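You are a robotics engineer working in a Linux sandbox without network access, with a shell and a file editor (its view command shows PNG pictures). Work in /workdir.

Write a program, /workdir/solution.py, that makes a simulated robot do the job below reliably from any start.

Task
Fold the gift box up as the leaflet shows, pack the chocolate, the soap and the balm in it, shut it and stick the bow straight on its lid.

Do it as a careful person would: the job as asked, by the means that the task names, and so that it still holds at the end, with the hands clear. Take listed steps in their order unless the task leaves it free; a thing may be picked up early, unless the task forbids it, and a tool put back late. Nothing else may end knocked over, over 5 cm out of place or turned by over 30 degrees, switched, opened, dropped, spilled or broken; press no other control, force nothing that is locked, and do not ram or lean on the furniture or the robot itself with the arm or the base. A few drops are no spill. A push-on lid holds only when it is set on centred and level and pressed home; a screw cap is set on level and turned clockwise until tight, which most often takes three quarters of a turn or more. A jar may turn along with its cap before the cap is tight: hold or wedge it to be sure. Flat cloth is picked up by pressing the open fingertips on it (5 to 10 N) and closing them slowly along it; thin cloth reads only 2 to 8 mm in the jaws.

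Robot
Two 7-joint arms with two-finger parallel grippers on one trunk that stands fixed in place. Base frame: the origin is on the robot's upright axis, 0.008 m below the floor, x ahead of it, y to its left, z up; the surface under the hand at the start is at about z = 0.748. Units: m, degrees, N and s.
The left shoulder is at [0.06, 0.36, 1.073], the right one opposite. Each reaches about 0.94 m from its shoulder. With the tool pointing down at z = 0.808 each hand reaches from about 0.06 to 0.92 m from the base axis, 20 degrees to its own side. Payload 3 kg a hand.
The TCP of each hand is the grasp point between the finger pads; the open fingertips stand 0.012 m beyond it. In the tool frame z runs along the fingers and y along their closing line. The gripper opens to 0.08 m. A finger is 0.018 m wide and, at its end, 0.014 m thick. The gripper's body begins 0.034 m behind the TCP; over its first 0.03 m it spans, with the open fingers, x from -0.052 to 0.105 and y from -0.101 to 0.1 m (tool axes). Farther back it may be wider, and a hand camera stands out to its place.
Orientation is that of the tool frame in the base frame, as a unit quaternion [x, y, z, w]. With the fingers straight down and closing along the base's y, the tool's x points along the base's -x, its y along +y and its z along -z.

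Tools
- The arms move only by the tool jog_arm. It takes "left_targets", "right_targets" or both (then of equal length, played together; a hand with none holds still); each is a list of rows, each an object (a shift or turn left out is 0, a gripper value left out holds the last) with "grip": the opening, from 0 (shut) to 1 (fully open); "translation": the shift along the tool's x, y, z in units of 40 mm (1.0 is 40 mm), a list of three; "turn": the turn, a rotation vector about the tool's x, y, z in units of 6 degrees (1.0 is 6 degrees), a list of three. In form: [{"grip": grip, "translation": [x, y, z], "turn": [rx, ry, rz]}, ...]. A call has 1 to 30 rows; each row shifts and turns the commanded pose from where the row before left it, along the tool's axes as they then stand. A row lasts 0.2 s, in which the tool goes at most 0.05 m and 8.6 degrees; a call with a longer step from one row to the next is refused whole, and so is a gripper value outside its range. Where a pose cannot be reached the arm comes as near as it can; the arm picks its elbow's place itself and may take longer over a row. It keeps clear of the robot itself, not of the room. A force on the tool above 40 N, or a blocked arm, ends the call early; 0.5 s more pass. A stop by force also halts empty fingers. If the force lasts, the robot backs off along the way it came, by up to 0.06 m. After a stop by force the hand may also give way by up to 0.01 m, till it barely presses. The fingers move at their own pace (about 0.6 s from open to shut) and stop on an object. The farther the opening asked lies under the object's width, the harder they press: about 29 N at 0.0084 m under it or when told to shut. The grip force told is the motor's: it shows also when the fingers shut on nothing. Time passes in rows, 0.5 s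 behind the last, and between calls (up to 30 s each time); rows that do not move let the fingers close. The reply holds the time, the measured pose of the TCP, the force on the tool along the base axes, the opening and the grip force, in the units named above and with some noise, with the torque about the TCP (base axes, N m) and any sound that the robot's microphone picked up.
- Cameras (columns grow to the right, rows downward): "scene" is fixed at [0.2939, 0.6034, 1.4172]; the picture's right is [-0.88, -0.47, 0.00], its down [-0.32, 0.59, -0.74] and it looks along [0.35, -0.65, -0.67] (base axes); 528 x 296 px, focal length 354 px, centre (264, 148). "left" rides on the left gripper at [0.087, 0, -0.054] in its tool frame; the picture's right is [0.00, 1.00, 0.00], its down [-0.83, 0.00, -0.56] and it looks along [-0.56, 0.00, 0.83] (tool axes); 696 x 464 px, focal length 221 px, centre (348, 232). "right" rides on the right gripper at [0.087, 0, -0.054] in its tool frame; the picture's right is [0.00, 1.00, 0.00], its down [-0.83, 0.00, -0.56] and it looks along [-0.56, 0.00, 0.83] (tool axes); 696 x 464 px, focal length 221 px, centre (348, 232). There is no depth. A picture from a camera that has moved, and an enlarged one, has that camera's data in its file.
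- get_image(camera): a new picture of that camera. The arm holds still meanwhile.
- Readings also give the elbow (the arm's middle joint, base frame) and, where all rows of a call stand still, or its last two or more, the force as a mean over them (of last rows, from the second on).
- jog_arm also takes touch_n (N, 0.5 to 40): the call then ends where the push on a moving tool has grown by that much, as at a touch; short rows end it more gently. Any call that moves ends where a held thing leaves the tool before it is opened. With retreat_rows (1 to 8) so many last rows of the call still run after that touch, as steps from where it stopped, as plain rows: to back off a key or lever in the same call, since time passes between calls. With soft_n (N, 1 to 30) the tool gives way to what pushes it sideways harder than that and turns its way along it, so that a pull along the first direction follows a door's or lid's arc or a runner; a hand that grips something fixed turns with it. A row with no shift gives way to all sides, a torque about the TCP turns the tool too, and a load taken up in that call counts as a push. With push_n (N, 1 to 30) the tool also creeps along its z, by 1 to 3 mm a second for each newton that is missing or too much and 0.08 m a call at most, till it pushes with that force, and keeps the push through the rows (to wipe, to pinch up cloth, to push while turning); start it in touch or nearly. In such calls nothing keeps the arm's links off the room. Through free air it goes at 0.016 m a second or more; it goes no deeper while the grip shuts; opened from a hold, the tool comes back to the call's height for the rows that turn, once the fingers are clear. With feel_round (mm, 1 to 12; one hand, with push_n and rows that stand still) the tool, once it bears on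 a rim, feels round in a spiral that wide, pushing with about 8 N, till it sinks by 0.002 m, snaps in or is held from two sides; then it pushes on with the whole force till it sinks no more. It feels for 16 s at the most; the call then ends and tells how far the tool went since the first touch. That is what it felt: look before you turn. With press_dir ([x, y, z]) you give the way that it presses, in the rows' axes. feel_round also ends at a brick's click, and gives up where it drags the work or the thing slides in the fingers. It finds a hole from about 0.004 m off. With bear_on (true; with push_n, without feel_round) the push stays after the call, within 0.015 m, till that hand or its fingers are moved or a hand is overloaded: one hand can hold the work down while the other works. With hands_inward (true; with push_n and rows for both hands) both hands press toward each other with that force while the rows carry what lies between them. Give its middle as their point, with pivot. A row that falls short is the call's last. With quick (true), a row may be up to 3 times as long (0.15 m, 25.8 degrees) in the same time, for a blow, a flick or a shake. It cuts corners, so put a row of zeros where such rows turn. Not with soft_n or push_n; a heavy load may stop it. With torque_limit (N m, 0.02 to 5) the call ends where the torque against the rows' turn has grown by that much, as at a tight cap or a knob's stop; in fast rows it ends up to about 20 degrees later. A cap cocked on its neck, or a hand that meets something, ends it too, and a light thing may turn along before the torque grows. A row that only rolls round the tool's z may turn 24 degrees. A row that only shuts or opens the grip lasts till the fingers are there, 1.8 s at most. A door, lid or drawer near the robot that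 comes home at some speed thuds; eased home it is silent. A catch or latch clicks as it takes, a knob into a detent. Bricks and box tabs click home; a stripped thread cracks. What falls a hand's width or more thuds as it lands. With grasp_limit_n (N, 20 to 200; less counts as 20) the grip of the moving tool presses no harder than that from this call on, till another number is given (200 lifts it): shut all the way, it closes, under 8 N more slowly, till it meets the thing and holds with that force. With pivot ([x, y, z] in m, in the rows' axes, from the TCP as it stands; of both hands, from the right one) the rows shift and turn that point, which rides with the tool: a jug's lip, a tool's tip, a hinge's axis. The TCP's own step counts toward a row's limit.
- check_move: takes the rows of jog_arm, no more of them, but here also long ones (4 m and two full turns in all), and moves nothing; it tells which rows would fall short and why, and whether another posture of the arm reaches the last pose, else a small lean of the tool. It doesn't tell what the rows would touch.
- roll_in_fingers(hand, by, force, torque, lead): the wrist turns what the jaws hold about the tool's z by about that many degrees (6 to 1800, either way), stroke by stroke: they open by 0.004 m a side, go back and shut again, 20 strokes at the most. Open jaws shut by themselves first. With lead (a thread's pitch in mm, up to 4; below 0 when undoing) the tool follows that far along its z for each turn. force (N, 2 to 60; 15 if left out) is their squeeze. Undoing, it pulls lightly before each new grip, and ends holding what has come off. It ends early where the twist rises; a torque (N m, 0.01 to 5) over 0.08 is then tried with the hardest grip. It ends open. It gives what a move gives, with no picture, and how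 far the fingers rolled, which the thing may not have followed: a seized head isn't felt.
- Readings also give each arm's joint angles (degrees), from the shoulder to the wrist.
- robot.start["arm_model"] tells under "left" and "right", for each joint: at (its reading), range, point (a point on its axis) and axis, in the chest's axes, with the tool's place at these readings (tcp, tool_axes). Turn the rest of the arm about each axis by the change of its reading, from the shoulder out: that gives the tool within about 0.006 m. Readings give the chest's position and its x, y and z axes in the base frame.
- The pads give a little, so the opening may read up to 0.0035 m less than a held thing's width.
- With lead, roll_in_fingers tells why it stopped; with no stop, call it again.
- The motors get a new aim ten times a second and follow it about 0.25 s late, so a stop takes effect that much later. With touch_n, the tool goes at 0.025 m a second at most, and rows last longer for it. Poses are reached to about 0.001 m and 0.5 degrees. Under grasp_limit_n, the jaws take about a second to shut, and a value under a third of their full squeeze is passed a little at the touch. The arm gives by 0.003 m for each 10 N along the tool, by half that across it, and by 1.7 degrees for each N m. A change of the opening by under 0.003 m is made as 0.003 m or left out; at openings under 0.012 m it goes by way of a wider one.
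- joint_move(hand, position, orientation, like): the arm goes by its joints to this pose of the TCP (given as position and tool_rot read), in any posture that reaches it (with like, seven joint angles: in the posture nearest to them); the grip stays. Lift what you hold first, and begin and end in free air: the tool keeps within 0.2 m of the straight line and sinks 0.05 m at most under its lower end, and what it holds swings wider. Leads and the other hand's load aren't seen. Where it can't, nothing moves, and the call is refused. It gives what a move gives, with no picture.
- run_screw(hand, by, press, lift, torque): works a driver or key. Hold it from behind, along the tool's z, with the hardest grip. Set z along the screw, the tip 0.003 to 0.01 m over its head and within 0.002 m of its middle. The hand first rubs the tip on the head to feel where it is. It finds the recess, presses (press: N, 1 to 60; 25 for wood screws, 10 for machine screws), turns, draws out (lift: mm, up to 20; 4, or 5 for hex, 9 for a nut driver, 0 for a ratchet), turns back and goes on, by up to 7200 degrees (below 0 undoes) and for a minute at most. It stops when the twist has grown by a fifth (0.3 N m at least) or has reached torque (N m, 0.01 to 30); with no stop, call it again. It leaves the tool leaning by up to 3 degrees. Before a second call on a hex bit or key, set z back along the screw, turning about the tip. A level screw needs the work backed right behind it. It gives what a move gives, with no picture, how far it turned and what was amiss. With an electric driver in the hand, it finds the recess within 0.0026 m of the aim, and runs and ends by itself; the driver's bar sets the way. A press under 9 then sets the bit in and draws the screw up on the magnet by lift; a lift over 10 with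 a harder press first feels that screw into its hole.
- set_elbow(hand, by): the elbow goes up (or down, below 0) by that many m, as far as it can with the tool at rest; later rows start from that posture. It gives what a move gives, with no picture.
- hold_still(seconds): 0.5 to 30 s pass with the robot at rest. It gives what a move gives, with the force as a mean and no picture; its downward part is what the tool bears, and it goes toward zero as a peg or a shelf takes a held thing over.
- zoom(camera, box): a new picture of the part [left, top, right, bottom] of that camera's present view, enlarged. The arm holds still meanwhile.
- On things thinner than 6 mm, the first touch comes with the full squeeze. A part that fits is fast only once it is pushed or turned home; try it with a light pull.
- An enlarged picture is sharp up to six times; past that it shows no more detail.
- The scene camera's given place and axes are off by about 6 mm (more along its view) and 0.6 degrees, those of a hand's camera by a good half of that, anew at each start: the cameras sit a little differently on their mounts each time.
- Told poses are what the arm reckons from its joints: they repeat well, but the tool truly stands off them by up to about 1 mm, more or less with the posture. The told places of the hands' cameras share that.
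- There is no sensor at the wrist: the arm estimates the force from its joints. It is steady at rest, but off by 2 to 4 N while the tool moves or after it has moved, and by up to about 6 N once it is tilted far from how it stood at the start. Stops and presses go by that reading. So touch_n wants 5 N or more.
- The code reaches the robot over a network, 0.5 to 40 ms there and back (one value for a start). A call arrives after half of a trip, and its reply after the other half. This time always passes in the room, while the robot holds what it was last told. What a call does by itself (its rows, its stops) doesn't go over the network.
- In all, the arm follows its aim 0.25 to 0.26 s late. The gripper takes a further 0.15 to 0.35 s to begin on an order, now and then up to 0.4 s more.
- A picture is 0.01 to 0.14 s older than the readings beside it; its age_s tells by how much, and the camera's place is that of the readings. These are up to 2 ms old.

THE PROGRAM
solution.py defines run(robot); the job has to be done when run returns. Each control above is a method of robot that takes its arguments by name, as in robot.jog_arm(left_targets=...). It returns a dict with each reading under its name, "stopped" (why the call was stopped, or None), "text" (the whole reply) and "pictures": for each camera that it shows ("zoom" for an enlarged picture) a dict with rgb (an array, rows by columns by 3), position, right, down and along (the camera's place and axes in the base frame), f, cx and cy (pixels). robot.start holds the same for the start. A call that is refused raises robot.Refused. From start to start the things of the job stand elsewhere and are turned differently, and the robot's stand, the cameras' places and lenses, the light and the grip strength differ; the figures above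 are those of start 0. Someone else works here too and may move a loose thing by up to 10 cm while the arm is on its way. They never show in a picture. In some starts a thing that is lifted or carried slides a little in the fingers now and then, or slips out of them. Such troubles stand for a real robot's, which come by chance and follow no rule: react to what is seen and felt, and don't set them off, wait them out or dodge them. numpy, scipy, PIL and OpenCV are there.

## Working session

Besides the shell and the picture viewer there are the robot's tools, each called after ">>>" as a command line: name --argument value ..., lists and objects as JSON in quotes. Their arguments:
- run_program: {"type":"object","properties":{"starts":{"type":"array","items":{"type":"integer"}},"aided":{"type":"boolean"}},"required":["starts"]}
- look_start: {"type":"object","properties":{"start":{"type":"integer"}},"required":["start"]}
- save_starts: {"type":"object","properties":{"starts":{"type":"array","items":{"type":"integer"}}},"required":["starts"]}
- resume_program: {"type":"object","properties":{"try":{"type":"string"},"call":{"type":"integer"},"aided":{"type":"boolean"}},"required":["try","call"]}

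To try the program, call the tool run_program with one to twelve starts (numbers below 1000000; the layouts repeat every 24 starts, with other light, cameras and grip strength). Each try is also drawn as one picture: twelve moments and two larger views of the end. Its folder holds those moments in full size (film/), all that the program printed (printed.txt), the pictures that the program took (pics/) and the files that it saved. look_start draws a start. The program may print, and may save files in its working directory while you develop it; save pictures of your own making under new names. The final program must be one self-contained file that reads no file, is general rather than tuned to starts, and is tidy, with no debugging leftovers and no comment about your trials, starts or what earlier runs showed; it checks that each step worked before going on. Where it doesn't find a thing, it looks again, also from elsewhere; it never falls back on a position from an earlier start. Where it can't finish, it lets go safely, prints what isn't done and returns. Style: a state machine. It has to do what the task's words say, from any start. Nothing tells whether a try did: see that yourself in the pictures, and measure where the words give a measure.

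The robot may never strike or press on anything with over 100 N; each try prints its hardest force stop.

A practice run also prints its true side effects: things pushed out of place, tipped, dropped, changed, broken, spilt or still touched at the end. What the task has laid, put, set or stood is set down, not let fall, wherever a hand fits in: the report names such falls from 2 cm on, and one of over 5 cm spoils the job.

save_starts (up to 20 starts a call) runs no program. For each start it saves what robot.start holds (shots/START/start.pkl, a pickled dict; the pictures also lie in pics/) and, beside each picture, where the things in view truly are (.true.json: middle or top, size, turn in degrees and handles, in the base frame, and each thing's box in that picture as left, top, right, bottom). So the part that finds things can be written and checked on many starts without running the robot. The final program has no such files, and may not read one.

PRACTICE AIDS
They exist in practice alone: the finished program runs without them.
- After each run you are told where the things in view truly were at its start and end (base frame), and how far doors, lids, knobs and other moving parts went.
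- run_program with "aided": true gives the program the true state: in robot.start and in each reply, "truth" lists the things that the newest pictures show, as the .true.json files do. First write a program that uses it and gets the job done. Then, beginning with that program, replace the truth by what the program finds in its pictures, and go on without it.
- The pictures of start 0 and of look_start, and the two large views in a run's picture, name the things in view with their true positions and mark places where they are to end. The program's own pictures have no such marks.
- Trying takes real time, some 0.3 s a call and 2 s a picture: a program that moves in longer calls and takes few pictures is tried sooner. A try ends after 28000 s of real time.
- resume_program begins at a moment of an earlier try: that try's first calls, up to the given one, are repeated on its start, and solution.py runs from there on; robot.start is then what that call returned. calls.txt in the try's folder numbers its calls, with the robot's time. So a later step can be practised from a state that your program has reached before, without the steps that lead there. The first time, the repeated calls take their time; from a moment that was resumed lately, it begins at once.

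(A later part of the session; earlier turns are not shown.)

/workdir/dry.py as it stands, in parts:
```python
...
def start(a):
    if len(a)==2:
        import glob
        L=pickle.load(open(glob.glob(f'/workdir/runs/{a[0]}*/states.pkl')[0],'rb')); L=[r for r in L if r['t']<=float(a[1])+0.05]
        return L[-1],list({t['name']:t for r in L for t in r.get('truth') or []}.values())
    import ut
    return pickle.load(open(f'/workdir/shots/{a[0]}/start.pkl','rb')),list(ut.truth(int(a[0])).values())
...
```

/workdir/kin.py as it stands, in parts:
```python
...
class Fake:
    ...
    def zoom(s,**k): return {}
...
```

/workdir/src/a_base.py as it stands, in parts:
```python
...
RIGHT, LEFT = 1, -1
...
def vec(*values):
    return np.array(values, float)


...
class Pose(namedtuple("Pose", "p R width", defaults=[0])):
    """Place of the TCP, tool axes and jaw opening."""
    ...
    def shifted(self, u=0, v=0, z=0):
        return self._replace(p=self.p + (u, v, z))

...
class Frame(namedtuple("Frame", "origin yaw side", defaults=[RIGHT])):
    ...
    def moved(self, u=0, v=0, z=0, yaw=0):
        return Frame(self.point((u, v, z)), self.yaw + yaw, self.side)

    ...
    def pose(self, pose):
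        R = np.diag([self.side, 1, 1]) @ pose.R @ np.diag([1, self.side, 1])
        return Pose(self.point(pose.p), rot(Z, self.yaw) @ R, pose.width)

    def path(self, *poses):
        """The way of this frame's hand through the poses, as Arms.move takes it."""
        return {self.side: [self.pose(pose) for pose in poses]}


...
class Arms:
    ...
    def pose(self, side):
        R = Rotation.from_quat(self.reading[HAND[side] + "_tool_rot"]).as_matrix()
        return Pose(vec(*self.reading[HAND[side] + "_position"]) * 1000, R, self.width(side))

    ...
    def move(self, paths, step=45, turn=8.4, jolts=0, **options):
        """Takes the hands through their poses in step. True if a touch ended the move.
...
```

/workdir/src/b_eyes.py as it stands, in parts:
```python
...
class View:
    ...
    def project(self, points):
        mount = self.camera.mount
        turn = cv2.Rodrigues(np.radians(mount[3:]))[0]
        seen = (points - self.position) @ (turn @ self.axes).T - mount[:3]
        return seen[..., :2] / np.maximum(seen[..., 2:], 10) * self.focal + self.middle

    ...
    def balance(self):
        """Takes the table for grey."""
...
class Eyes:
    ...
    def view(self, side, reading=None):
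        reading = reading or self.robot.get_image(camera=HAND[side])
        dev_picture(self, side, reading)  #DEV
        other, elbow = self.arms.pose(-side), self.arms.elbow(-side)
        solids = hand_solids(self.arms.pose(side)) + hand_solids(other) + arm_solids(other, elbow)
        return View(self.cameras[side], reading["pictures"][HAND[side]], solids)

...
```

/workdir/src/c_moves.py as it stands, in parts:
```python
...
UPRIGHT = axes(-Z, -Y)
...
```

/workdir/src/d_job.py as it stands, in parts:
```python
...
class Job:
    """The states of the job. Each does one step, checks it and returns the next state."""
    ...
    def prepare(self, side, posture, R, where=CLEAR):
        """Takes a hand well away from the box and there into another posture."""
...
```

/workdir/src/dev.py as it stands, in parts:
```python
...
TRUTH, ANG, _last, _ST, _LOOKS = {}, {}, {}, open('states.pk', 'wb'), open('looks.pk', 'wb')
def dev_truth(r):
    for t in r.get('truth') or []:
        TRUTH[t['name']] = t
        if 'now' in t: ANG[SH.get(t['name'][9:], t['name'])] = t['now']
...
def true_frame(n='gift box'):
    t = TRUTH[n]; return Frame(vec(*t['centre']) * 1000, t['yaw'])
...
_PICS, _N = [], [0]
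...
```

View /workdir/tmp/m.png

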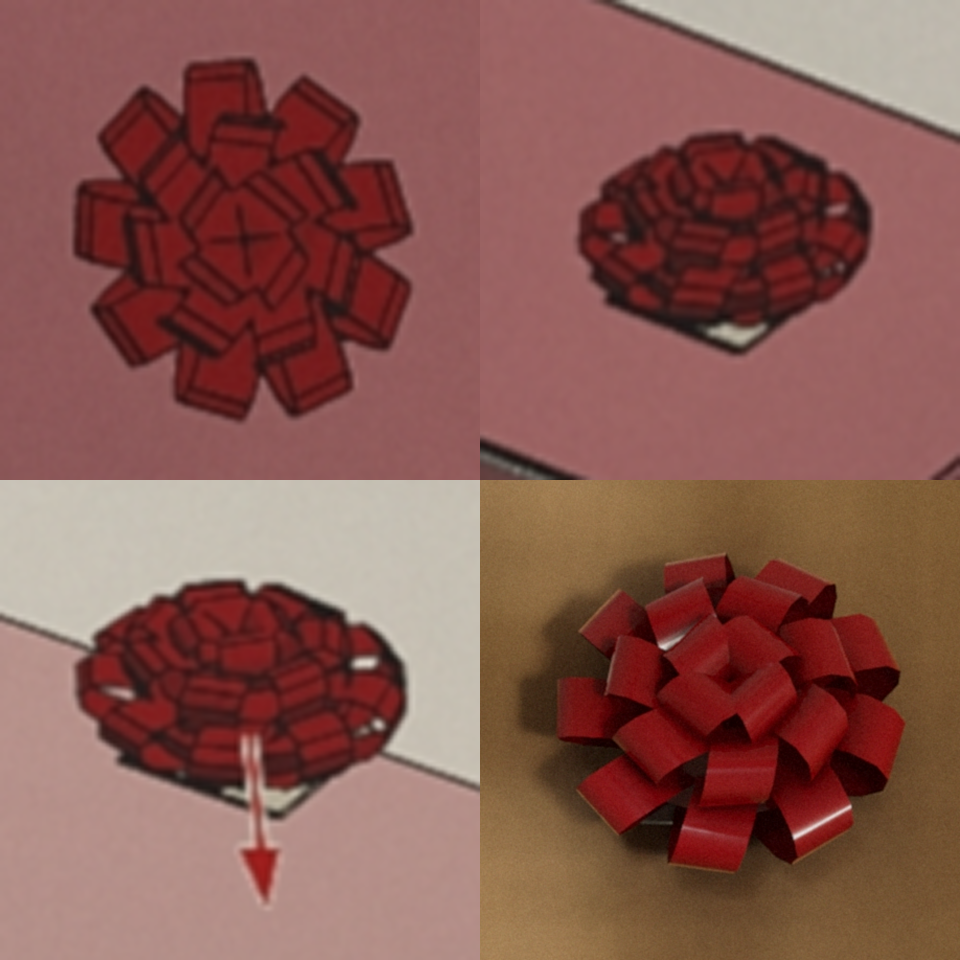

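```bash
cd /workdir && cat build.py && cat > tmp/bowx.py <<'E'

def run(robot):
    job = Job(robot); arms = job.arms
    rng = np.random.default_rng(int(robot.start['pictures']['scene']['rgb'].sum()))
    dev_truth(robot.start); v = job.eyes.view(RIGHT); v.balance()
    job.eyes.box = true_frame()._replace(yaw=-90)
    out = open('bows.pk', 'wb')
    arms.move({LEFT: [arms.aim[LEFT].shifted(v=250)]})
    job.prepare(RIGHT, "upright", UPRIGHT)
    def bow():
        t = true_frame('bow'); t.origin[2] = TRUTH['bow']['foot_top_z'][0] * 1000; return t
    for k in range(4):
        at = bow()._replace(yaw=-90 + rng.uniform(-20, 20)).moved(*rng.uniform(-3, 3, 2))
        arms.move(at.path(Pose(vec(0, 87, 110), UPRIGHT, 80)))
        v = job.eyes.view(RIGHT); c = v.project(at.origin + Z * 10)
        r = robot.zoom(camera='right', box=[int(c[0] - 90), int(c[1] - 60), int(c[0] + 90), int(c[1] + 60)])
        p = r['pictures']['zoom']
        pickle.dump({'zoom': {**p, 'rgb': cv2.imencode('.png', p['rgb'])[1]}, 'plain': _PICS[-1], 'bow': tuple(bow()), 'tint': job.eyes.cameras[RIGHT].tint}, out); out.flush()
        if k == 3: break
        a, b = rng.uniform(-30, 130, 2)
        f, g = bow()._replace(yaw=a - 90), bow()._replace(yaw=b - 90)
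        arms.move(f.path(Pose(Z * 90, UPRIGHT, 75), Pose(Z * 50, UPRIGHT, 75)))
        job.eyes.view(RIGHT)
        f, g = bow()._replace(yaw=a - 90), bow()._replace(yaw=b - 90)
        arms.move(f.path(Pose(Z * 50, UPRIGHT, 70), Pose(Z * 17, UPRIGHT, 70)), step=20)
        arms.move(f.path(Pose(Z * 17, UPRIGHT)), grasp_limit_n=20)
        arms.move({RIGHT: [f.pose(Pose(Z * 50, UPRIGHT)), g.pose(Pose(Z * 50, UPRIGHT)), g.pose(Pose(Z * 19, UPRIGHT))]}, step=20)
        arms.move(g.path(Pose(Z * 19, UPRIGHT, 70)))
        arms.move(g.path(Pose(Z * 90, UPRIGHT, 70)))
E
python3 build.py dev tmp/bowx.py
```

```text
"""build.py aided|dev|final [extra.py ...]"""
import sys,py_compile
mode=sys.argv[1]; rd=lambda n:open('/workdir/src/'+n).read()
src=rd('a_base.py')+rd('b_eyes.py')+rd('c_moves.py')+rd('d_job.py')
if mode=='final': src=''.join(l for l in src.splitlines(True) if not l.rstrip().endswith('#DEV'))
else: src+=rd('dev.py')+''.join(open(f).read() for f in sys.argv[2:])
open('/workdir/solution.py','w').write(src); py_compile.compile('/workdir/solution.py',doraise=True)
```

>>> run_program --starts '[0,2,5,7,11,15,19,22,57,70]' --aided true

```text
start 0: the program ran to its end; ended at 41 s after 37 calls; force stops 0; side effects: none; picture: runs/067_start0/film.png
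truly, at the start (base frame, m): gift box middle [0.557, 0.116, 0.749], turned -117.0 degrees; chocolate middle [0.628, -0.334, 0.764], turned -2.0 degrees; gift box inside top [0.56, 0.114, 0.75], turned -117.0 degrees; soap middle [0.541, -0.347, 0.765], turned -2.0 degrees; balm middle [0.544, -0.252, 0.764], turned -2.0 degrees; bow middle [0.619, -0.179, 0.767], turned -2.0 degrees; gift board middle [0.587, -0.263, 0.752], turned -2.0 degrees; gift box back wall middle [0.634, 0.077, 0.749], turned to -0.0 degrees (shut 90.0, open 0.0); gift box front wall middle [0.481, 0.155, 0.749], turned to 0.0 degrees (shut 90.0, open 0.0); gift box left outer wall middle [0.61, 0.219, 0.749], turned to -0.0 degrees (shut 90.0, open 0.0); gift box right outer wall middle [0.504, 0.013, 0.749], turned to -0.0 degrees (shut 90.0, open 0.0); gift box left back ear middle [0.681, 0.174, 0.749], turned to 0.0 degrees (shut 90.0, open 0.0); gift box right back ear middle [0.583, -0.019, 0.749], turned to 0.0 degrees (shut 90.0, open 0.0); gift box left wall top middle [0.624, 0.248, 0.749], turned to 0.0 degrees (shut 90.0, open 0.0); gift box left front ear middle [0.531, 0.251, 0.749], turned to -0.0 degrees (shut 90.0, open 0.0); gift box right wall top middle [0.49, -0.016, 0.749], turned to 0.0 degrees (shut 90.0, open 0.0)
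truly, at the end (base frame, m): gift box middle [0.557, 0.116, 0.749], turned -117.0 degrees; chocolate middle [0.628, -0.334, 0.764], turned -2.0 degrees; gift box inside top [0.56, 0.114, 0.75], turned -117.0 degrees; soap middle [0.541, -0.347, 0.765], turned -2.0 degrees; balm middle [0.544, -0.251, 0.764], turned -2.0 degrees; bow middle [0.62, -0.179, 0.767], turned -35.0 degrees; gift box right lid wing middle [0.665, -0.051, 0.749], turned to 0.0 degrees (shut 90.0, open 0.0); gift board middle [0.587, -0.263, 0.752], turned -2.0 degrees; gift box tuck flap middle [0.782, 0.001, 0.749], turned to -0.0 degrees (shut 90.0, open 0.0); gift box right back ear middle [0.583, -0.019, 0.749], turned to 0.0 degrees (shut 90.0, open 0.0); gift box lid middle [0.709, 0.038, 0.749], turned to -0.0 degrees (shut 90.0, open 0.0); gift box back wall middle [0.634, 0.077, 0.749], turned to -0.0 degrees (shut 90.0, open 0.0); gift box right inner wall middle [0.475, -0.045, 0.749], turned to 0.0 degrees (shut 90.0, open 0.0); gift box right wall top middle [0.49, -0.016, 0.749], turned to 0.0 degrees (shut 90.0, open 0.0); gift box right outer wall middle [0.504, 0.013, 0.749], turned to -0.0 degrees (shut 90.0, open 0.0); gift box left lid wing middle [0.756, 0.127, 0.749], turned to 0.0 degrees (shut 90.0, open 0.0)
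truly, parts that move: gift box back wall turns from 90 (shut) to 0 (open) degrees: -0 at the start, -0 to -0 on the way, -0 at the end; gift box front wall turns from 90 (shut) to 0 (open) degrees: 0 at the start, 0 to 0 on the way, 0 at the end; gift box left outer wall turns from 90 (shut) to 0 (open) degrees: -0 at the start, -0 to -0 on the way, -0 at the end; gift box right outer wall turns from 90 (shut) to 0 (open) degrees: -0 at the start, -0 to -0 on the way, -0 at the end; gift box left back ear turns from 90 (shut) to 0 (open) degrees: 0 at the start, 0 to 0 on the way, 0 at the end; gift box right back ear turns from 90 (shut) to 0 (open) degrees: 0 at the start, 0 to 0 on the way, 0 at the end; gift box left wall top turns from 90 (shut) to 0 (open) degrees: 0 at the start, 0 to 0 on the way, 0 at the end; gift box left front ear turns from 90 (shut) to 0 (open) degrees: -0 at the start, -0 to -0 on the way, -0 at the end

start 2: the program ran to its end; ended at 48 s after 37 calls; force stops 0; side effects: none; picture: runs/067_start2/film.png
truly, at the start (base frame, m): gift box middle [0.564, 0.259, 0.732], turned -102.0 degrees; chocolate middle [0.559, -0.088, 0.747], turned -95.0 degrees; gift box inside top [0.568, 0.258, 0.733], turned -102.0 degrees; soap middle [0.551, -0.001, 0.748], turned -95.0 degrees; balm middle [0.646, -0.009, 0.747], turned -95.0 degrees; bow middle [0.715, -0.088, 0.75], turned -95.0 degrees; gift box front wall middle [0.48, 0.277, 0.732], turned to 0.0 degrees (shut 90.0, open 0.0); gift box left front ear middle [0.504, 0.382, 0.732], turned to -0.0 degrees (shut 90.0, open 0.0); gift box left outer wall middle [0.588, 0.372, 0.732], turned to -0.0 degrees (shut 90.0, open 0.0); gift box left wall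 top middle [0.595, 0.404, 0.732], turned to 0.0 degrees (shut 90.0, open 0.0); gift box right front ear middle [0.459, 0.171, 0.732], turned to -0.0 degrees (shut 90.0, open 0.0); gift box left inner wall middle [0.602, 0.435, 0.732], turned to 0.0 degrees (shut 90.0, open 0.0); gift box back wall middle [0.648, 0.24, 0.732], turned to -0.0 degrees (shut 90.0, open 0.0); gift box left back ear middle [0.669, 0.347, 0.732], turned to 0.0 degrees (shut 90.0, open 0.0); gift box right outer wall middle [0.539, 0.145, 0.732], turned to -0.0 degrees (shut 90.0, open 0.0); gift box right wall top middle [0.533, 0.114, 0.732], turned to 0.0 degrees (shut 90.0, open 0.0)
truly, at the end (base frame, m): gift box middle [0.564, 0.259, 0.732], turned -102.0 degrees; chocolate middle [0.56, -0.088, 0.747], turned -95.0 degrees; gift box inside top [0.568, 0.258, 0.733], turned -102.0 degrees; soap middle [0.552, -0.001, 0.748], turned -95.0 degrees; balm middle [0.646, -0.009, 0.747], turned -95.0 degrees; bow middle [0.716, -0.089, 0.75], turned 150.0 degrees; gift board middle [0.633, -0.051, 0.735], turned -95.0 degrees; gift box right lid wing middle [0.711, 0.125, 0.732], turned to 0.0 degrees (shut 90.0, open 0.0); gift box left inner wall middle [0.602, 0.435, 0.732], turned to 0.0 degrees (shut 90.0, open 0.0); gift box left front ear middle [0.504, 0.382, 0.732], turned to -0.0 degrees (shut 90.0, open 0.0); gift box left wall top middle [0.595, 0.404, 0.732], turned to 0.0 degrees (shut 90.0, open 0.0); gift box right back ear middle [0.624, 0.135, 0.732], turned to 0.0 degrees (shut 90.0, open 0.0); gift box tuck flap middle [0.811, 0.206, 0.732], turned to -0.0 degrees (shut 90.0, open 0.0); gift box left outer wall middle [0.588, 0.372, 0.732], turned to -0.0 degrees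 (shut 90.0, open 0.0); gift box lid middle [0.731, 0.223, 0.732], turned to 0.0 degrees (shut 90.0, open 0.0); gift box right inner wall middle [0.526, 0.082, 0.732], turned to 0.0 degrees (shut 90.0, open 0.0)
truly, parts that move: gift box front wall turns from 90 (shut) to 0 (open) degrees: 0 at the start, 0 to 0 on the way, 0 at the end; gift box left front ear turns from 90 (shut) to 0 (open) degrees: -0 at the start, -0 to -0 on the way, -0 at the end; gift box left outer wall turns from 90 (shut) to 0 (open) degrees: -0 at the start, -0 to -0 on the way, -0 at the end; gift box left wall top turns from 90 (shut) to 0 (open) degrees: 0 at the start, 0 to 0 on the way, 0 at the end; gift box right front ear turns from 90 (shut) to 0 (open) degrees: -0 at the start, -0 to -0 on the way, -0 at the end; gift box left inner wall turns from 90 (shut) to 0 (open) degrees: 0 at the start, 0 to 0 on the way, 0 at the end; gift box back wall turns from 90 (shut) to 0 (open) degrees: -0 at the start, -0 to -0 on the way, -0 at the end; gift box left back ear turns from 90 (shut) to 0 (open) degrees: 0 at the start, 0 to 0 on the way, 0 at the end

start 5: the program ran to its end; ended at 44 s after 37 calls; force stops 0; side effects: none; picture: runs/067_start5/film.png
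truly, at the start (base frame, m): gift box middle [0.632, 0.195, 0.735], turned -72.0 degrees; chocolate middle [0.581, -0.19, 0.75], turned -80.0 degrees; gift box inside top [0.636, 0.196, 0.736], turned -72.0 degrees; soap middle [0.551, -0.108, 0.751], turned -80.0 degrees; balm middle [0.645, -0.092, 0.75], turned -80.0 degrees; bow middle [0.731, -0.152, 0.753], turned -80.0 degrees; gift box front wall middle [0.551, 0.168, 0.735], turned to 0.0 degrees (shut 90.0, open 0.0); gift box left front ear middle [0.518, 0.271, 0.735], turned to -0.0 degrees (shut 90.0, open 0.0); gift box left outer wall middle [0.596, 0.305, 0.735], turned to -0.0 degrees (shut 90.0, open 0.0); gift box left wall top middle [0.586, 0.336, 0.735], turned to 0.0 degrees (shut 90.0, open 0.0); gift box left inner wall middle [0.576, 0.366, 0.735], turned to 0.0 degrees (shut 90.0, open 0.0); gift box back wall middle [0.714, 0.222, 0.735], turned to -0.0 degrees (shut 90.0, open 0.0); gift box right front ear middle [0.585, 0.066, 0.735], turned to -0.0 degrees (shut 90.0, open 0.0); gift box left back ear middle [0.679, 0.324, 0.735], turned to 0.0 degrees (shut 90.0, open 0.0); gift box right outer wall middle [0.668, 0.085, 0.735], turned to -0.0 degrees (shut 90.0, open 0.0); gift box right wall top middle [0.678, 0.054, 0.735], turned to 0.0 degrees (shut 90.0, open 0.0)
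truly, at the end (base frame, m): gift box middle [0.632, 0.195, 0.735], turned -72.0 degrees; chocolate middle [0.58, -0.19, 0.75], turned -81.0 degrees; gift box inside top [0.636, 0.196, 0.736], turned -72.0 degrees; soap middle [0.551, -0.108, 0.751], turned -81.0 degrees; balm middle [0.645, -0.092, 0.75], turned -81.0 degrees; bow middle [0.731, -0.153, 0.753], turned -92.0 degrees; gift board middle [0.642, -0.137, 0.738], turned -81.0 degrees; gift box right inner wall middle [0.688, 0.024, 0.735], turned to 0.0 degrees (shut 90.0, open 0.0); gift box left inner wall middle [0.576, 0.366, 0.735], turned to 0.0 degrees (shut 90.0, open 0.0); gift box left wall top middle [0.586, 0.336, 0.735], turned to 0.0 degrees (shut 90.0, open 0.0); gift box right wall top middle [0.678, 0.054, 0.735], turned to 0.0 degrees (shut 90.0, open 0.0); gift box left outer wall middle [0.596, 0.305, 0.735], turned to -0.0 degrees (shut 90.0, open 0.0); gift box left back ear middle [0.679, 0.324, 0.735], turned to 0.0 degrees (shut 90.0, open 0.0); gift box left front ear middle [0.518, 0.271, 0.735], turned to -0.0 degrees (shut 90.0, open 0.0); gift box right outer wall middle [0.668, 0.085, 0.735], turned to -0.0 degrees (shut 90.0, open 0.0); gift box right back ear middle [0.746, 0.118, 0.735], turned to 0.0 degrees (shut 90.0, open 0.0)
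truly, parts that move: gift box front wall turns from 90 (shut) to 0 (open) degrees: 0 at the start, 0 to 0 on the way, 0 at the end; gift box left front ear turns from 90 (shut) to 0 (open) degrees: -0 at the start, -0 to -0 on the way, -0 at the end; gift box left outer wall turns from 90 (shut) to 0 (open) degrees: -0 at the start, -0 to -0 on the way, -0 at the end; gift box left wall top turns from 90 (shut) to 0 (open) degrees: 0 at the start, 0 to 0 on the way, 0 at the end; gift box left inner wall turns from 90 (shut) to 0 (open) degrees: 0 at the start, 0 to 0 on the way, 0 at the end; gift box back wall turns from 90 (shut) to 0 (open) degrees: -0 at the start, -0 to -0 on the way, -0 at the end; gift box right front ear turns from 90 (shut) to 0 (open) degrees: -0 at the start, -0 to -0 on the way, -0 at the end; gift box left back ear turns from 90 (shut) to 0 (open) degrees: 0 at the start, 0 to 0 on the way, 0 at the end

start 7: the program ran to its end; ended at 43 s after 37 calls; force stops 0; side effects: none; picture: runs/067_start7/film.png
truly, at the start (base frame, m): gift box middle [0.611, 0.29, 0.739], turned -119.0 degrees; chocolate middle [0.579, -0.146, 0.754], turned -94.0 degrees; gift box inside top [0.615, 0.288, 0.74], turned -119.0 degrees; soap middle [0.57, -0.059, 0.755], turned -94.0 degrees; balm middle [0.665, -0.065, 0.754], turned -94.0 degrees; bow middle [0.735, -0.143, 0.757], turned -94.0 degrees; gift box front wall middle [0.537, 0.332, 0.739], turned to 0.0 degrees (shut 90.0, open 0.0); gift box right front ear middle [0.485, 0.237, 0.739], turned to -0.0 degrees (shut 90.0, open 0.0); gift box left front ear middle [0.591, 0.425, 0.739], turned to -0.0 degrees (shut 90.0, open 0.0); gift box right outer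 wall middle [0.554, 0.189, 0.739], turned to -0.0 degrees (shut 90.0, open 0.0); gift box right wall top middle [0.538, 0.161, 0.739], turned to 0.0 degrees (shut 90.0, open 0.0); gift box left outer wall middle [0.668, 0.391, 0.739], turned to -0.0 degrees (shut 90.0, open 0.0); gift box back wall middle [0.686, 0.247, 0.739], turned to -0.0 degrees (shut 90.0, open 0.0); gift box right inner wall middle [0.523, 0.133, 0.739], turned to 0.0 degrees (shut 90.0, open 0.0); gift board middle [0.652, -0.107, 0.742], turned -94.0 degrees; gift box left wall top middle [0.684, 0.419, 0.739], turned to 0.0 degrees (shut 90.0, open 0.0)
truly, at the end (base frame, m): gift box middle [0.611, 0.29, 0.739], turned -119.0 degrees; chocolate middle [0.579, -0.146, 0.754], turned -94.0 degrees; gift box inside top [0.615, 0.288, 0.74], turned -119.0 degrees; soap middle [0.57, -0.059, 0.755], turned -94.0 degrees; balm middle [0.665, -0.065, 0.754], turned -94.0 degrees; bow middle [0.734, -0.144, 0.757], turned -153.0 degrees; gift board middle [0.652, -0.107, 0.742], turned -94.0 degrees; gift box left front ear middle [0.591, 0.425, 0.739], turned to -0.0 degrees (shut 90.0, open 0.0); gift box left inner wall middle [0.7, 0.447, 0.739], turned to 0.0 degrees (shut 90.0, open 0.0); gift box left wall top middle [0.684, 0.419, 0.739], turned to 0.0 degrees (shut 90.0, open 0.0); gift box right lid wing middle [0.712, 0.118, 0.739], turned to 0.0 degrees (shut 90.0, open 0.0); gift box left outer wall middle [0.668, 0.391, 0.739], turned to -0.0 degrees (shut 90.0, open 0.0); gift box front wall middle [0.537, 0.332, 0.739], turned to 0.0 degrees (shut 90.0, open 0.0); gift box tuck flap middle [0.831, 0.165, 0.739], turned to -0.0 degrees (shut 90.0, open 0.0); gift box right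 back ear middle [0.631, 0.154, 0.739], turned to 0.0 degrees (shut 90.0, open 0.0); gift box left back ear middle [0.738, 0.342, 0.739], turned to 0.0 degrees (shut 90.0, open 0.0)
truly, parts that move: gift box front wall turns from 90 (shut) to 0 (open) degrees: 0 at the start, 0 to 0 on the way, 0 at the end; gift box right front ear turns from 90 (shut) to 0 (open) degrees: -0 at the start, -0 to -0 on the way, -0 at the end; gift box left front ear turns from 90 (shut) to 0 (open) degrees: -0 at the start, -0 to -0 on the way, -0 at the end; gift box right outer wall turns from 90 (shut) to 0 (open) degrees: -0 at the start, -0 to -0 on the way, -0 at the end; gift box right wall top turns from 90 (shut) to 0 (open) degrees: 0 at the start, 0 to 0 on the way, 0 at the end; gift box left outer wall turns from 90 (shut) to 0 (open) degrees: -0 at the start, -0 to -0 on the way, -0 at the end; gift box back wall turns from 90 (shut) to 0 (open) degrees: -0 at the start, -0 to -0 on the way, -0 at the end; gift box right inner wall turns from 90 (shut) to 0 (open) degrees: 0 at the start, 0 to 0 on the way, 0 at the end

start 11: the program ran to its end; ended at 50 s after 37 calls; force stops 0; side effects: none; picture: runs/067_start11/film.png
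truly, at the start (base frame, m): gift box middle [0.606, 0.251, 0.739], turned -84.0 degrees; chocolate middle [0.599, -0.227, 0.754], turned -81.0 degrees; gift box inside top [0.61, 0.251, 0.74], turned -84.0 degrees; soap middle [0.57, -0.144, 0.755], turned -81.0 degrees; balm middle [0.664, -0.129, 0.755], turned -81.0 degrees; bow middle [0.75, -0.189, 0.758], turned -81.0 degrees; gift box front wall middle [0.521, 0.242, 0.739], turned to 0.0 degrees (shut 90.0, open 0.0); gift box left outer wall middle [0.594, 0.366, 0.739], turned to -0.0 degrees (shut 90.0, open 0.0); gift box left front ear middle [0.511, 0.35, 0.739], turned to -0.0 degrees (shut 90.0, open 0.0); gift box back wall middle [0.692, 0.26, 0.739], turned to -0.0 degrees (shut 90.0, open 0.0); gift box right outer wall middle [0.618, 0.136, 0.739], turned to -0.0 degrees (shut 90.0, open 0.0); gift box right front ear middle [0.533, 0.135, 0.739], turned to -0.0 degrees (shut 90.0, open 0.0); gift box left wall top middle [0.591, 0.399, 0.739], turned to 0.0 degrees (shut 90.0, open 0.0); gift box left back ear middle [0.679, 0.367, 0.739], turned to 0.0 degrees (shut 90.0, open 0.0); gift box right wall top middle [0.621, 0.104, 0.739], turned to 0.0 degrees (shut 90.0, open 0.0); gift box right back ear middle [0.701, 0.152, 0.739], turned to 0.0 degrees (shut 90.0, open 0.0)
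truly, at the end (base frame, m): gift box middle [0.606, 0.251, 0.739], turned -84.0 degrees; chocolate middle [0.599, -0.227, 0.754], turned -80.0 degrees; gift box inside top [0.61, 0.251, 0.74], turned -84.0 degrees; soap middle [0.57, -0.144, 0.755], turned -80.0 degrees; balm middle [0.664, -0.129, 0.755], turned -80.0 degrees; bow middle [0.75, -0.188, 0.758], turned 158.0 degrees; gift board middle [0.661, -0.173, 0.742], turned -80.0 degrees; gift box left inner wall middle [0.587, 0.43, 0.739], turned to 0.0 degrees (shut 90.0, open 0.0); gift box left wall top middle [0.591, 0.399, 0.739], turned to 0.0 degrees (shut 90.0, open 0.0); gift box left outer wall middle [0.594, 0.366, 0.739], turned to -0.0 degrees (shut 90.0, open 0.0); gift box left front ear middle [0.511, 0.35, 0.739], turned to -0.0 degrees (shut 90.0, open 0.0); gift box left back ear middle [0.679, 0.367, 0.739], turned to 0.0 degrees (shut 90.0, open 0.0); gift box left lid wing middle [0.767, 0.368, 0.739], turned to 0.0 degrees (shut 90.0, open 0.0); gift box right inner wall middle [0.625, 0.072, 0.739], turned to 0.0 degrees (shut 90.0, open 0.0); gift box front wall middle [0.521, 0.242, 0.739], turned to 0.0 degrees (shut 90.0, open 0.0); gift box back wall middle [0.692, 0.26, 0.739], turned to -0.0 degrees (shut 90.0, open 0.0)
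truly, parts that move: gift box front wall turns from 90 (shut) to 0 (open) degrees: 0 at the start, 0 to 0 on the way, 0 at the end; gift box left outer wall turns from 90 (shut) to 0 (open) degrees: -0 at the start, -0 to -0 on the way, -0 at the end; gift box left front ear turns from 90 (shut) to 0 (open) degrees: -0 at the start, -0 to -0 on the way, -0 at the end; gift box back wall turns from 90 (shut) to 0 (open) degrees: -0 at the start, -0 to -0 on the way, -0 at the end; gift box right outer wall turns from 90 (shut) to 0 (open) degrees: -0 at the start, -0 to -0 on the way, -0 at the end; gift box right front ear turns from 90 (shut) to 0 (open) degrees: -0 at the start, -0 to -0 on the way, -0 at the end; gift box left wall top turns from 90 (shut) to 0 (open) degrees: 0 at the start, 0 to 0 on the way, 0 at the end; gift box left back ear turns from 90 (shut) to 0 (open) degrees: 0 at the start, 0 to 0 on the way, 0 at the end

start 15: the program crashed; ended at 9 s after 5 calls; force stops 0; side effects: none; picture: runs/067_start15/film.png
truly, at the start (base frame, m): gift box middle [0.627, 0.254, 0.738], turned -68.0 degrees; chocolate middle [0.611, -0.157, 0.753], turned -93.0 degrees; gift box inside top [0.631, 0.256, 0.739], turned -68.0 degrees; soap middle [0.601, -0.071, 0.754], turned -93.0 degrees; balm middle [0.696, -0.076, 0.754], turned -93.0 degrees; bow middle [0.767, -0.153, 0.757], turned -93.0 degrees; gift board middle [0.683, -0.118, 0.741], turned -93.0 degrees; gift box front wall middle [0.548, 0.222, 0.738], turned to 0.0 degrees (shut 90.0, open 0.0); gift box left outer wall middle [0.583, 0.362, 0.738], turned to -0.0 degrees (shut 90.0, open 0.0); gift box left front ear middle [0.508, 0.322, 0.738], turned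 to -0.0 degrees (shut 90.0, open 0.0); gift box back wall middle [0.707, 0.287, 0.738], turned to -0.0 degrees (shut 90.0, open 0.0); gift box left wall top middle [0.571, 0.391, 0.738], turned to 0.0 degrees (shut 90.0, open 0.0); gift box left back ear middle [0.664, 0.386, 0.738], turned to 0.0 degrees (shut 90.0, open 0.0); gift box right outer wall middle [0.671, 0.147, 0.738], turned to -0.0 degrees (shut 90.0, open 0.0); gift box right front ear middle [0.59, 0.122, 0.738], turned to -0.0 degrees (shut 90.0, open 0.0); gift box left inner wall middle [0.559, 0.421, 0.738], turned to 0.0 degrees (shut 90.0, open 0.0)
truly, at the end (base frame, m): gift box middle [0.627, 0.254, 0.738], turned -68.0 degrees; chocolate middle [0.611, -0.157, 0.753], turned -93.0 degrees; gift box inside top [0.631, 0.256, 0.739], turned -68.0 degrees; soap middle [0.601, -0.071, 0.754], turned -93.0 degrees; balm middle [0.696, -0.076, 0.754], turned -93.0 degrees; bow middle [0.767, -0.153, 0.757], turned -93.0 degrees; gift board middle [0.683, -0.118, 0.741], turned -93.0 degrees; gift box right inner wall middle [0.695, 0.088, 0.738], turned to 0.0 degrees (shut 90.0, open 0.0); gift box left inner wall middle [0.559, 0.421, 0.738], turned to 0.0 degrees (shut 90.0, open 0.0); gift box left wall top middle [0.571, 0.391, 0.738], turned to 0.0 degrees (shut 90.0, open 0.0); gift box left back ear middle [0.664, 0.386, 0.738], turned to 0.0 degrees (shut 90.0, open 0.0); gift box right wall top middle [0.683, 0.117, 0.738], turned to 0.0 degrees (shut 90.0, open 0.0); gift box left outer wall middle [0.583, 0.362, 0.738], turned to -0.0 degrees (shut 90.0, open 0.0); gift box left lid wing middle [0.749, 0.412, 0.738], turned to 0.0 degrees (shut 90.0, open 0.0); gift box right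 outer wall middle [0.671, 0.147, 0.738], turned to -0.0 degrees (shut 90.0, open 0.0); gift box left front ear middle [0.508, 0.322, 0.738], turned to -0.0 degrees (shut 90.0, open 0.0)
truly, parts that move: gift box front wall turns from 90 (shut) to 0 (open) degrees: 0 at the start, 0 to 0 on the way, 0 at the end; gift box left outer wall turns from 90 (shut) to 0 (open) degrees: -0 at the start, -0 to -0 on the way, -0 at the end; gift box left front ear turns from 90 (shut) to 0 (open) degrees: -0 at the start, -0 to -0 on the way, -0 at the end; gift box back wall turns from 90 (shut) to 0 (open) degrees: -0 at the start, -0 to -0 on the way, -0 at the end; gift box left wall top turns from 90 (shut) to 0 (open) degrees: 0 at the start, 0 to 0 on the way, 0 at the end; gift box left back ear turns from 90 (shut) to 0 (open) degrees: 0 at the start, 0 to 0 on the way, 0 at the end; gift box right outer wall turns from 90 (shut) to 0 (open) degrees: -0 at the start, -0 to -0 on the way, -0 at the end; gift box right front ear turns from 90 (shut) to 0 (open) degrees: -0 at the start, -0 to -0 on the way, -0 at the end
Traceback (most recent call last):
  File "solution.py", line 1605, in run
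    arms.move(at.path(Pose(vec(0, 87, 110), UPRIGHT, 80)))
    ~~~~~~~~~^^^^^^^^^^^^^^^^^^^^^^^^^^^^^^^^^^^^^^^^^^^^^
  File "solution.py", line 181, in move
    raise Setback(reason.split(" (the readings")[0].split(";")[0])
<run_path>.Setback: a pose is out of reach

start 19: the program ran to its end; ended at 51 s after 37 calls; force stops 0; side effects: none; picture: runs/067_start19/film.png
truly, at the start (base frame, m): gift box middle [0.6, 0.074, 0.739], turned -84.0 degrees; chocolate middle [0.636, -0.328, 0.754], turned -71.0 degrees; gift box inside top [0.604, 0.075, 0.74], turned -84.0 degrees; soap middle [0.594, -0.251, 0.755], turned -71.0 degrees; balm middle [0.684, -0.221, 0.754], turned -71.0 degrees; bow middle [0.779, -0.266, 0.757], turned -71.0 degrees; gift box front wall middle [0.515, 0.065, 0.739], turned to 0.0 degrees (shut 90.0, open 0.0); gift box left front ear middle [0.505, 0.173, 0.739], turned to -0.0 degrees (shut 90.0, open 0.0); gift box left outer wall middle [0.588, 0.19, 0.739], turned to -0.0 degrees (shut 90.0, open 0.0); gift box left wall top middle [0.584, 0.222, 0.739], turned to 0.0 degrees (shut 90.0, open 0.0); gift box back wall middle [0.686, 0.083, 0.739], turned to -0.0 degrees (shut 90.0, open 0.0); gift box right front ear middle [0.528, -0.042, 0.739], turned to -0.0 degrees (shut 90.0, open 0.0); gift box left inner wall middle [0.581, 0.254, 0.739], turned to 0.0 degrees (shut 90.0, open 0.0); gift box left back ear middle [0.673, 0.191, 0.739], turned to 0.0 degrees (shut 90.0, open 0.0); gift box right outer wall middle [0.612, -0.041, 0.739], turned to -0.0 degrees (shut 90.0, open 0.0); gift box right wall top middle [0.616, -0.073, 0.739], turned to 0.0 degrees (shut 90.0, open 0.0)
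truly, at the end (base frame, m): gift box middle [0.6, 0.074, 0.739], turned -84.0 degrees; chocolate middle [0.636, -0.328, 0.754], turned -71.0 degrees; gift box inside top [0.604, 0.075, 0.74], turned -84.0 degrees; soap middle [0.594, -0.251, 0.755], turned -71.0 degrees; balm middle [0.684, -0.221, 0.754], turned -71.0 degrees; bow middle [0.777, -0.266, 0.757], turned -167.0 degrees; gift board middle [0.689, -0.265, 0.742], turned -71.0 degrees; gift box left inner wall middle [0.581, 0.254, 0.739], turned to 0.0 degrees (shut 90.0, open 0.0); gift box left wall top middle [0.584, 0.222, 0.739], turned to 0.0 degrees (shut 90.0, open 0.0); gift box left outer wall middle [0.588, 0.19, 0.739], turned to -0.0 degrees (shut 90.0, open 0.0); gift box right lid wing middle [0.782, -0.007, 0.739], turned to 0.0 degrees (shut 90.0, open 0.0); gift box left front ear middle [0.505, 0.173, 0.739], turned to -0.0 degrees (shut 90.0, open 0.0); gift box right inner wall middle [0.619, -0.105, 0.739], turned to 0.0 degrees (shut 90.0, open 0.0); gift box left back ear middle [0.673, 0.191, 0.739], turned to 0.0 degrees (shut 90.0, open 0.0); gift box right back ear middle [0.695, -0.024, 0.739], turned to 0.0 degrees (shut 90.0, open 0.0); gift box right wall top middle [0.616, -0.073, 0.739], turned to 0.0 degrees (shut 90.0, open 0.0)
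truly, parts that move: gift box front wall turns from 90 (shut) to 0 (open) degrees: 0 at the start, 0 to 0 on the way, 0 at the end; gift box left front ear turns from 90 (shut) to 0 (open) degrees: -0 at the start, -0 to -0 on the way, -0 at the end; gift box left outer wall turns from 90 (shut) to 0 (open) degrees: -0 at the start, -0 to -0 on the way, -0 at the end; gift box left wall top turns from 90 (shut) to 0 (open) degrees: 0 at the start, 0 to 0 on the way, 0 at the end; gift box back wall turns from 90 (shut) to 0 (open) degrees: -0 at the start, -0 to -0 on the way, -0 at the end; gift box right front ear turns from 90 (shut) to 0 (open) degrees: -0 at the start, -0 to -0 on the way, -0 at the end; gift box left inner wall turns from 90 (shut) to 0 (open) degrees: 0 at the start, 0 to 0 on the way, 0 at the end; gift box left back ear turns from 90 (shut) to 0 (open) degrees: 0 at the start, 0 to 0 on the way, 0 at the end

start 22: the program crashed; ended at 9 s after 5 calls; force stops 0; side effects: none; picture: runs/067_start22/film.png
truly, at the start (base frame, m): gift box middle [0.625, 0.227, 0.738], turned -83.0 degrees; chocolate middle [0.678, -0.197, 0.753], turned -83.0 degrees; gift box inside top [0.629, 0.228, 0.739], turned -83.0 degrees; soap middle [0.653, -0.113, 0.754], turned -83.0 degrees; balm middle [0.747, -0.102, 0.754], turned -83.0 degrees; bow middle [0.83, -0.165, 0.757], turned -83.0 degrees; gift box front wall middle [0.54, 0.216, 0.738], turned to 0.0 degrees (shut 90.0, open 0.0); gift box left front ear middle [0.528, 0.324, 0.738], turned to -0.0 degrees (shut 90.0, open 0.0); gift box left outer wall middle [0.611, 0.342, 0.738], turned to -0.0 degrees (shut 90.0, open 0.0); gift box left wall top middle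 [0.607, 0.374, 0.738], turned to 0.0 degrees (shut 90.0, open 0.0); gift box right front ear middle [0.555, 0.109, 0.738], turned to -0.0 degrees (shut 90.0, open 0.0); gift box left inner wall middle [0.603, 0.406, 0.738], turned to 0.0 degrees (shut 90.0, open 0.0); gift box back wall middle [0.711, 0.238, 0.738], turned to -0.0 degrees (shut 90.0, open 0.0); gift box left back ear middle [0.695, 0.345, 0.738], turned to 0.0 degrees (shut 90.0, open 0.0); gift box right outer wall middle [0.64, 0.112, 0.738], turned to -0.0 degrees (shut 90.0, open 0.0); gift board middle [0.742, -0.146, 0.741], turned -83.0 degrees
truly, at the end (base frame, m): gift box middle [0.625, 0.227, 0.738], turned -83.0 degrees; chocolate middle [0.678, -0.197, 0.753], turned -83.0 degrees; gift box inside top [0.629, 0.228, 0.739], turned -83.0 degrees; soap middle [0.653, -0.113, 0.754], turned -83.0 degrees; balm middle [0.747, -0.102, 0.754], turned -83.0 degrees; bow middle [0.83, -0.165, 0.757], turned -83.0 degrees; gift board middle [0.742, -0.146, 0.741], turned -83.0 degrees; gift box right inner wall middle [0.648, 0.048, 0.738], turned to 0.0 degrees (shut 90.0, open 0.0); gift box left inner wall middle [0.603, 0.406, 0.738], turned to 0.0 degrees (shut 90.0, open 0.0); gift box right wall top middle [0.644, 0.08, 0.738], turned to 0.0 degrees (shut 90.0, open 0.0); gift box right lid wing middle [0.809, 0.15, 0.738], turned to 0.0 degrees (shut 90.0, open 0.0); gift box right back ear middle [0.723, 0.13, 0.738], turned to 0.0 degrees (shut 90.0, open 0.0); gift box left wall top middle [0.607, 0.374, 0.738], turned to 0.0 degrees (shut 90.0, open 0.0); gift box left outer wall middle [0.611, 0.342, 0.738], turned to -0.0 degrees (shut 90.0, open 0.0); gift box left front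 ear middle [0.528, 0.324, 0.738], turned to -0.0 degrees (shut 90.0, open 0.0); gift box right outer wall middle [0.64, 0.112, 0.738], turned to -0.0 degrees (shut 90.0, open 0.0)
truly, parts that move: gift box front wall turns from 90 (shut) to 0 (open) degrees: 0 at the start, 0 to 0 on the way, 0 at the end; gift box left front ear turns from 90 (shut) to 0 (open) degrees: -0 at the start, -0 to -0 on the way, -0 at the end; gift box left outer wall turns from 90 (shut) to 0 (open) degrees: -0 at the start, -0 to -0 on the way, -0 at the end; gift box left wall top turns from 90 (shut) to 0 (open) degrees: 0 at the start, 0 to 0 on the way, 0 at the end; gift box right front ear turns from 90 (shut) to 0 (open) degrees: -0 at the start, -0 to -0 on the way, -0 at the end; gift box left inner wall turns from 90 (shut) to 0 (open) degrees: 0 at the start, 0 to 0 on the way, 0 at the end; gift box back wall turns from 90 (shut) to 0 (open) degrees: -0 at the start, -0 to -0 on the way, -0 at the end; gift box left back ear turns from 90 (shut) to 0 (open) degrees: 0 at the start, 0 to 0 on the way, 0 at the end
Traceback (most recent call last):
  File "solution.py", line 1605, in run
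    arms.move(at.path(Pose(vec(0, 87, 110), UPRIGHT, 80)))
    ~~~~~~~~~^^^^^^^^^^^^^^^^^^^^^^^^^^^^^^^^^^^^^^^^^^^^^
  File "solution.py", line 181, in move
    raise Setback(reason.split(" (the readings")[0].split(";")[0])
<run_path>.Setback: a pose is out of reach

start 57: the program ran to its end; ended at 49 s after 37 calls; force stops 0; side effects: none; picture: runs/067_start57/film.png
truly, at the start (base frame, m): gift box middle [0.591, 0.204, 0.744], turned -109.0 degrees; chocolate middle [0.548, -0.192, 0.759], turned -92.0 degrees; gift box inside top [0.594, 0.203, 0.745], turned -109.0 degrees; soap middle [0.536, -0.105, 0.76], turned -92.0 degrees; balm middle [0.631, -0.109, 0.759], turned -92.0 degrees; bow middle [0.703, -0.185, 0.762], turned -92.0 degrees; gift box front wall middle [0.51, 0.232, 0.744], turned to 0.0 degrees (shut 90.0, open 0.0); gift box left front ear middle [0.545, 0.334, 0.744], turned to -0.0 degrees (shut 90.0, open 0.0); gift box left outer wall middle [0.628, 0.314, 0.744], turned to -0.0 degrees (shut 90.0, open 0.0); gift board middle [0.619, -0.152, 0.747], turned -92.0 degrees; gift box left wall top middle [0.638, 0.345, 0.744], turned to 0.0 degrees (shut 90.0, open 0.0); gift box left inner wall middle [0.648, 0.375, 0.744], turned to 0.0 degrees (shut 90.0, open 0.0); gift box back wall middle [0.672, 0.177, 0.744], turned to -0.0 degrees (shut 90.0, open 0.0); gift box left back ear middle [0.705, 0.28, 0.744], turned to 0.0 degrees (shut 90.0, open 0.0); gift box right front ear middle [0.476, 0.129, 0.744], turned to -0.0 degrees (shut 90.0, open 0.0); gift box right outer wall middle [0.554, 0.094, 0.744], turned to -0.0 degrees (shut 90.0, open 0.0)
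truly, at the end (base frame, m): gift box middle [0.591, 0.204, 0.744], turned -109.0 degrees; chocolate middle [0.548, -0.192, 0.759], turned -93.0 degrees; gift box inside top [0.594, 0.203, 0.745], turned -109.0 degrees; soap middle [0.537, -0.106, 0.76], turned -93.0 degrees; balm middle [0.632, -0.11, 0.759], turned -93.0 degrees; bow middle [0.705, -0.189, 0.762], turned -45.0 degrees; gift board middle [0.62, -0.152, 0.747], turned -93.0 degrees; gift box right lid wing middle [0.722, 0.055, 0.744], turned to 0.0 degrees (shut 90.0, open 0.0); gift box right back ear middle [0.636, 0.075, 0.744], turned to 0.0 degrees (shut 90.0, open 0.0); gift box tuck flap middle [0.83, 0.124, 0.744], turned to -0.0 degrees (shut 90.0, open 0.0); gift box lid middle [0.753, 0.15, 0.744], turned to -0.0 degrees (shut 90.0, open 0.0); gift box left inner wall middle [0.648, 0.375, 0.744], turned to 0.0 degrees (shut 90.0, open 0.0); gift box right inner wall middle [0.533, 0.034, 0.744], turned to 0.0 degrees (shut 90.0, open 0.0); gift box left front ear middle [0.545, 0.334, 0.744], turned to -0.0 degrees (shut 90.0, open 0.0); gift box left wall top middle [0.638, 0.345, 0.744], turned to 0.0 degrees (shut 90.0, open 0.0); gift box right wall top middle [0.543, 0.064, 0.744], turned to 0.0 degrees (shut 90.0, open 0.0)
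truly, parts that move: gift box front wall turns from 90 (shut) to 0 (open) degrees: 0 at the start, 0 to 0 on the way, 0 at the end; gift box left front ear turns from 90 (shut) to 0 (open) degrees: -0 at the start, -0 to -0 on the way, -0 at the end; gift box left outer wall turns from 90 (shut) to 0 (open) degrees: -0 at the start, -0 to -0 on the way, -0 at the end; gift box left wall top turns from 90 (shut) to 0 (open) degrees: 0 at the start, 0 to 0 on the way, 0 at the end; gift box left inner wall turns from 90 (shut) to 0 (open) degrees: 0 at the start, 0 to 0 on the way, 0 at the end; gift box back wall turns from 90 (shut) to 0 (open) degrees: -0 at the start, -0 to -0 on the way, -0 at the end; gift box left back ear turns from 90 (shut) to 0 (open) degrees: 0 at the start, 0 to 0 on the way, 0 at the end; gift box right front ear turns from 90 (shut) to 0 (open) degrees: -0 at the start, -0 to -0 on the way, -0 at the end

start 70: the program crashed; ended at 10 s after 5 calls; force stops 0; side effects: none; picture: runs/067_start70/film.png
truly, at the start (base frame, m): gift box middle [0.625, 0.227, 0.75], turned -83.0 degrees; chocolate middle [0.678, -0.197, 0.765], turned -83.0 degrees; gift box inside top [0.629, 0.228, 0.751], turned -83.0 degrees; soap middle [0.653, -0.113, 0.766], turned -83.0 degrees; balm middle [0.747, -0.102, 0.766], turned -83.0 degrees; bow middle [0.83, -0.165, 0.769], turned -83.0 degrees; gift box front wall middle [0.54, 0.216, 0.75], turned to 0.0 degrees (shut 90.0, open 0.0); gift box left front ear middle [0.528, 0.324, 0.75], turned to -0.0 degrees (shut 90.0, open 0.0); gift box right front ear middle [0.555, 0.109, 0.75], turned to -0.0 degrees (shut 90.0, open 0.0); gift board middle [0.742, -0.146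, 0.753], turned -83.0 degrees; gift box left outer wall middle [0.611, 0.342, 0.75], turned to -0.0 degrees (shut 90.0, open 0.0); gift box right outer wall middle [0.64, 0.112, 0.75], turned to -0.0 degrees (shut 90.0, open 0.0); gift box left wall top middle [0.607, 0.374, 0.75], turned to 0.0 degrees (shut 90.0, open 0.0); gift box right wall top middle [0.644, 0.08, 0.75], turned to 0.0 degrees (shut 90.0, open 0.0); gift box left inner wall middle [0.603, 0.406, 0.75], turned to 0.0 degrees (shut 90.0, open 0.0); gift box back wall middle [0.711, 0.238, 0.75], turned to -0.0 degrees (shut 90.0, open 0.0)
truly, at the end (base frame, m): gift box middle [0.625, 0.227, 0.75], turned -83.0 degrees; chocolate middle [0.678, -0.197, 0.765], turned -83.0 degrees; gift box inside top [0.629, 0.228, 0.751], turned -83.0 degrees; soap middle [0.653, -0.113, 0.766], turned -83.0 degrees; balm middle [0.747, -0.102, 0.766], turned -83.0 degrees; bow middle [0.83, -0.165, 0.769], turned -83.0 degrees; gift board middle [0.742, -0.146, 0.753], turned -83.0 degrees; gift box right inner wall middle [0.648, 0.048, 0.75], turned to 0.0 degrees (shut 90.0, open 0.0); gift box right lid wing middle [0.809, 0.15, 0.75], turned to 0.0 degrees (shut 90.0, open 0.0); gift box right back ear middle [0.723, 0.13, 0.75], turned to 0.0 degrees (shut 90.0, open 0.0); gift box right wall top middle [0.644, 0.08, 0.75], turned to 0.0 degrees (shut 90.0, open 0.0); gift box left inner wall middle [0.603, 0.406, 0.75], turned to 0.0 degrees (shut 90.0, open 0.0); gift box left front ear middle [0.528, 0.324, 0.75], turned to -0.0 degrees (shut 90.0, open 0.0); gift box left wall top middle [0.607, 0.374, 0.75], turned to 0.0 degrees (shut 90.0, open 0.0); gift box right outer wall middle [0.64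, 0.112, 0.75], turned to -0.0 degrees (shut 90.0, open 0.0); gift box left outer wall middle [0.611, 0.342, 0.75], turned to -0.0 degrees (shut 90.0, open 0.0)
truly, parts that move: gift box front wall turns from 90 (shut) to 0 (open) degrees: 0 at the start, 0 to 0 on the way, 0 at the end; gift box left front ear turns from 90 (shut) to 0 (open) degrees: -0 at the start, -0 to -0 on the way, -0 at the end; gift box right front ear turns from 90 (shut) to 0 (open) degrees: -0 at the start, -0 to -0 on the way, -0 at the end; gift box left outer wall turns from 90 (shut) to 0 (open) degrees: -0 at the start, -0 to -0 on the way, -0 at the end; gift box right outer wall turns from 90 (shut) to 0 (open) degrees: -0 at the start, -0 to -0 on the way, -0 at the end; gift box left wall top turns from 90 (shut) to 0 (open) degrees: 0 at the start, 0 to 0 on the way, 0 at the end; gift box right wall top turns from 90 (shut) to 0 (open) degrees: 0 at the start, 0 to 0 on the way, 0 at the end; gift box left inner wall turns from 90 (shut) to 0 (open) degrees: 0 at the start, 0 to 0 on the way, 0 at the end
Traceback (most recent call last):
  File "solution.py", line 1605, in run
    arms.move(at.path(Pose(vec(0, 87, 110), UPRIGHT, 80)))
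    ~~~~~~~~~^^^^^^^^^^^^^^^^^^^^^^^^^^^^^^^^^^^^^^^^^^^^^
  File "solution.py", line 181, in move
    raise Setback(reason.split(" (the readings")[0].split(";")[0])
<run_path>.Setback: a pose is out of reach
```

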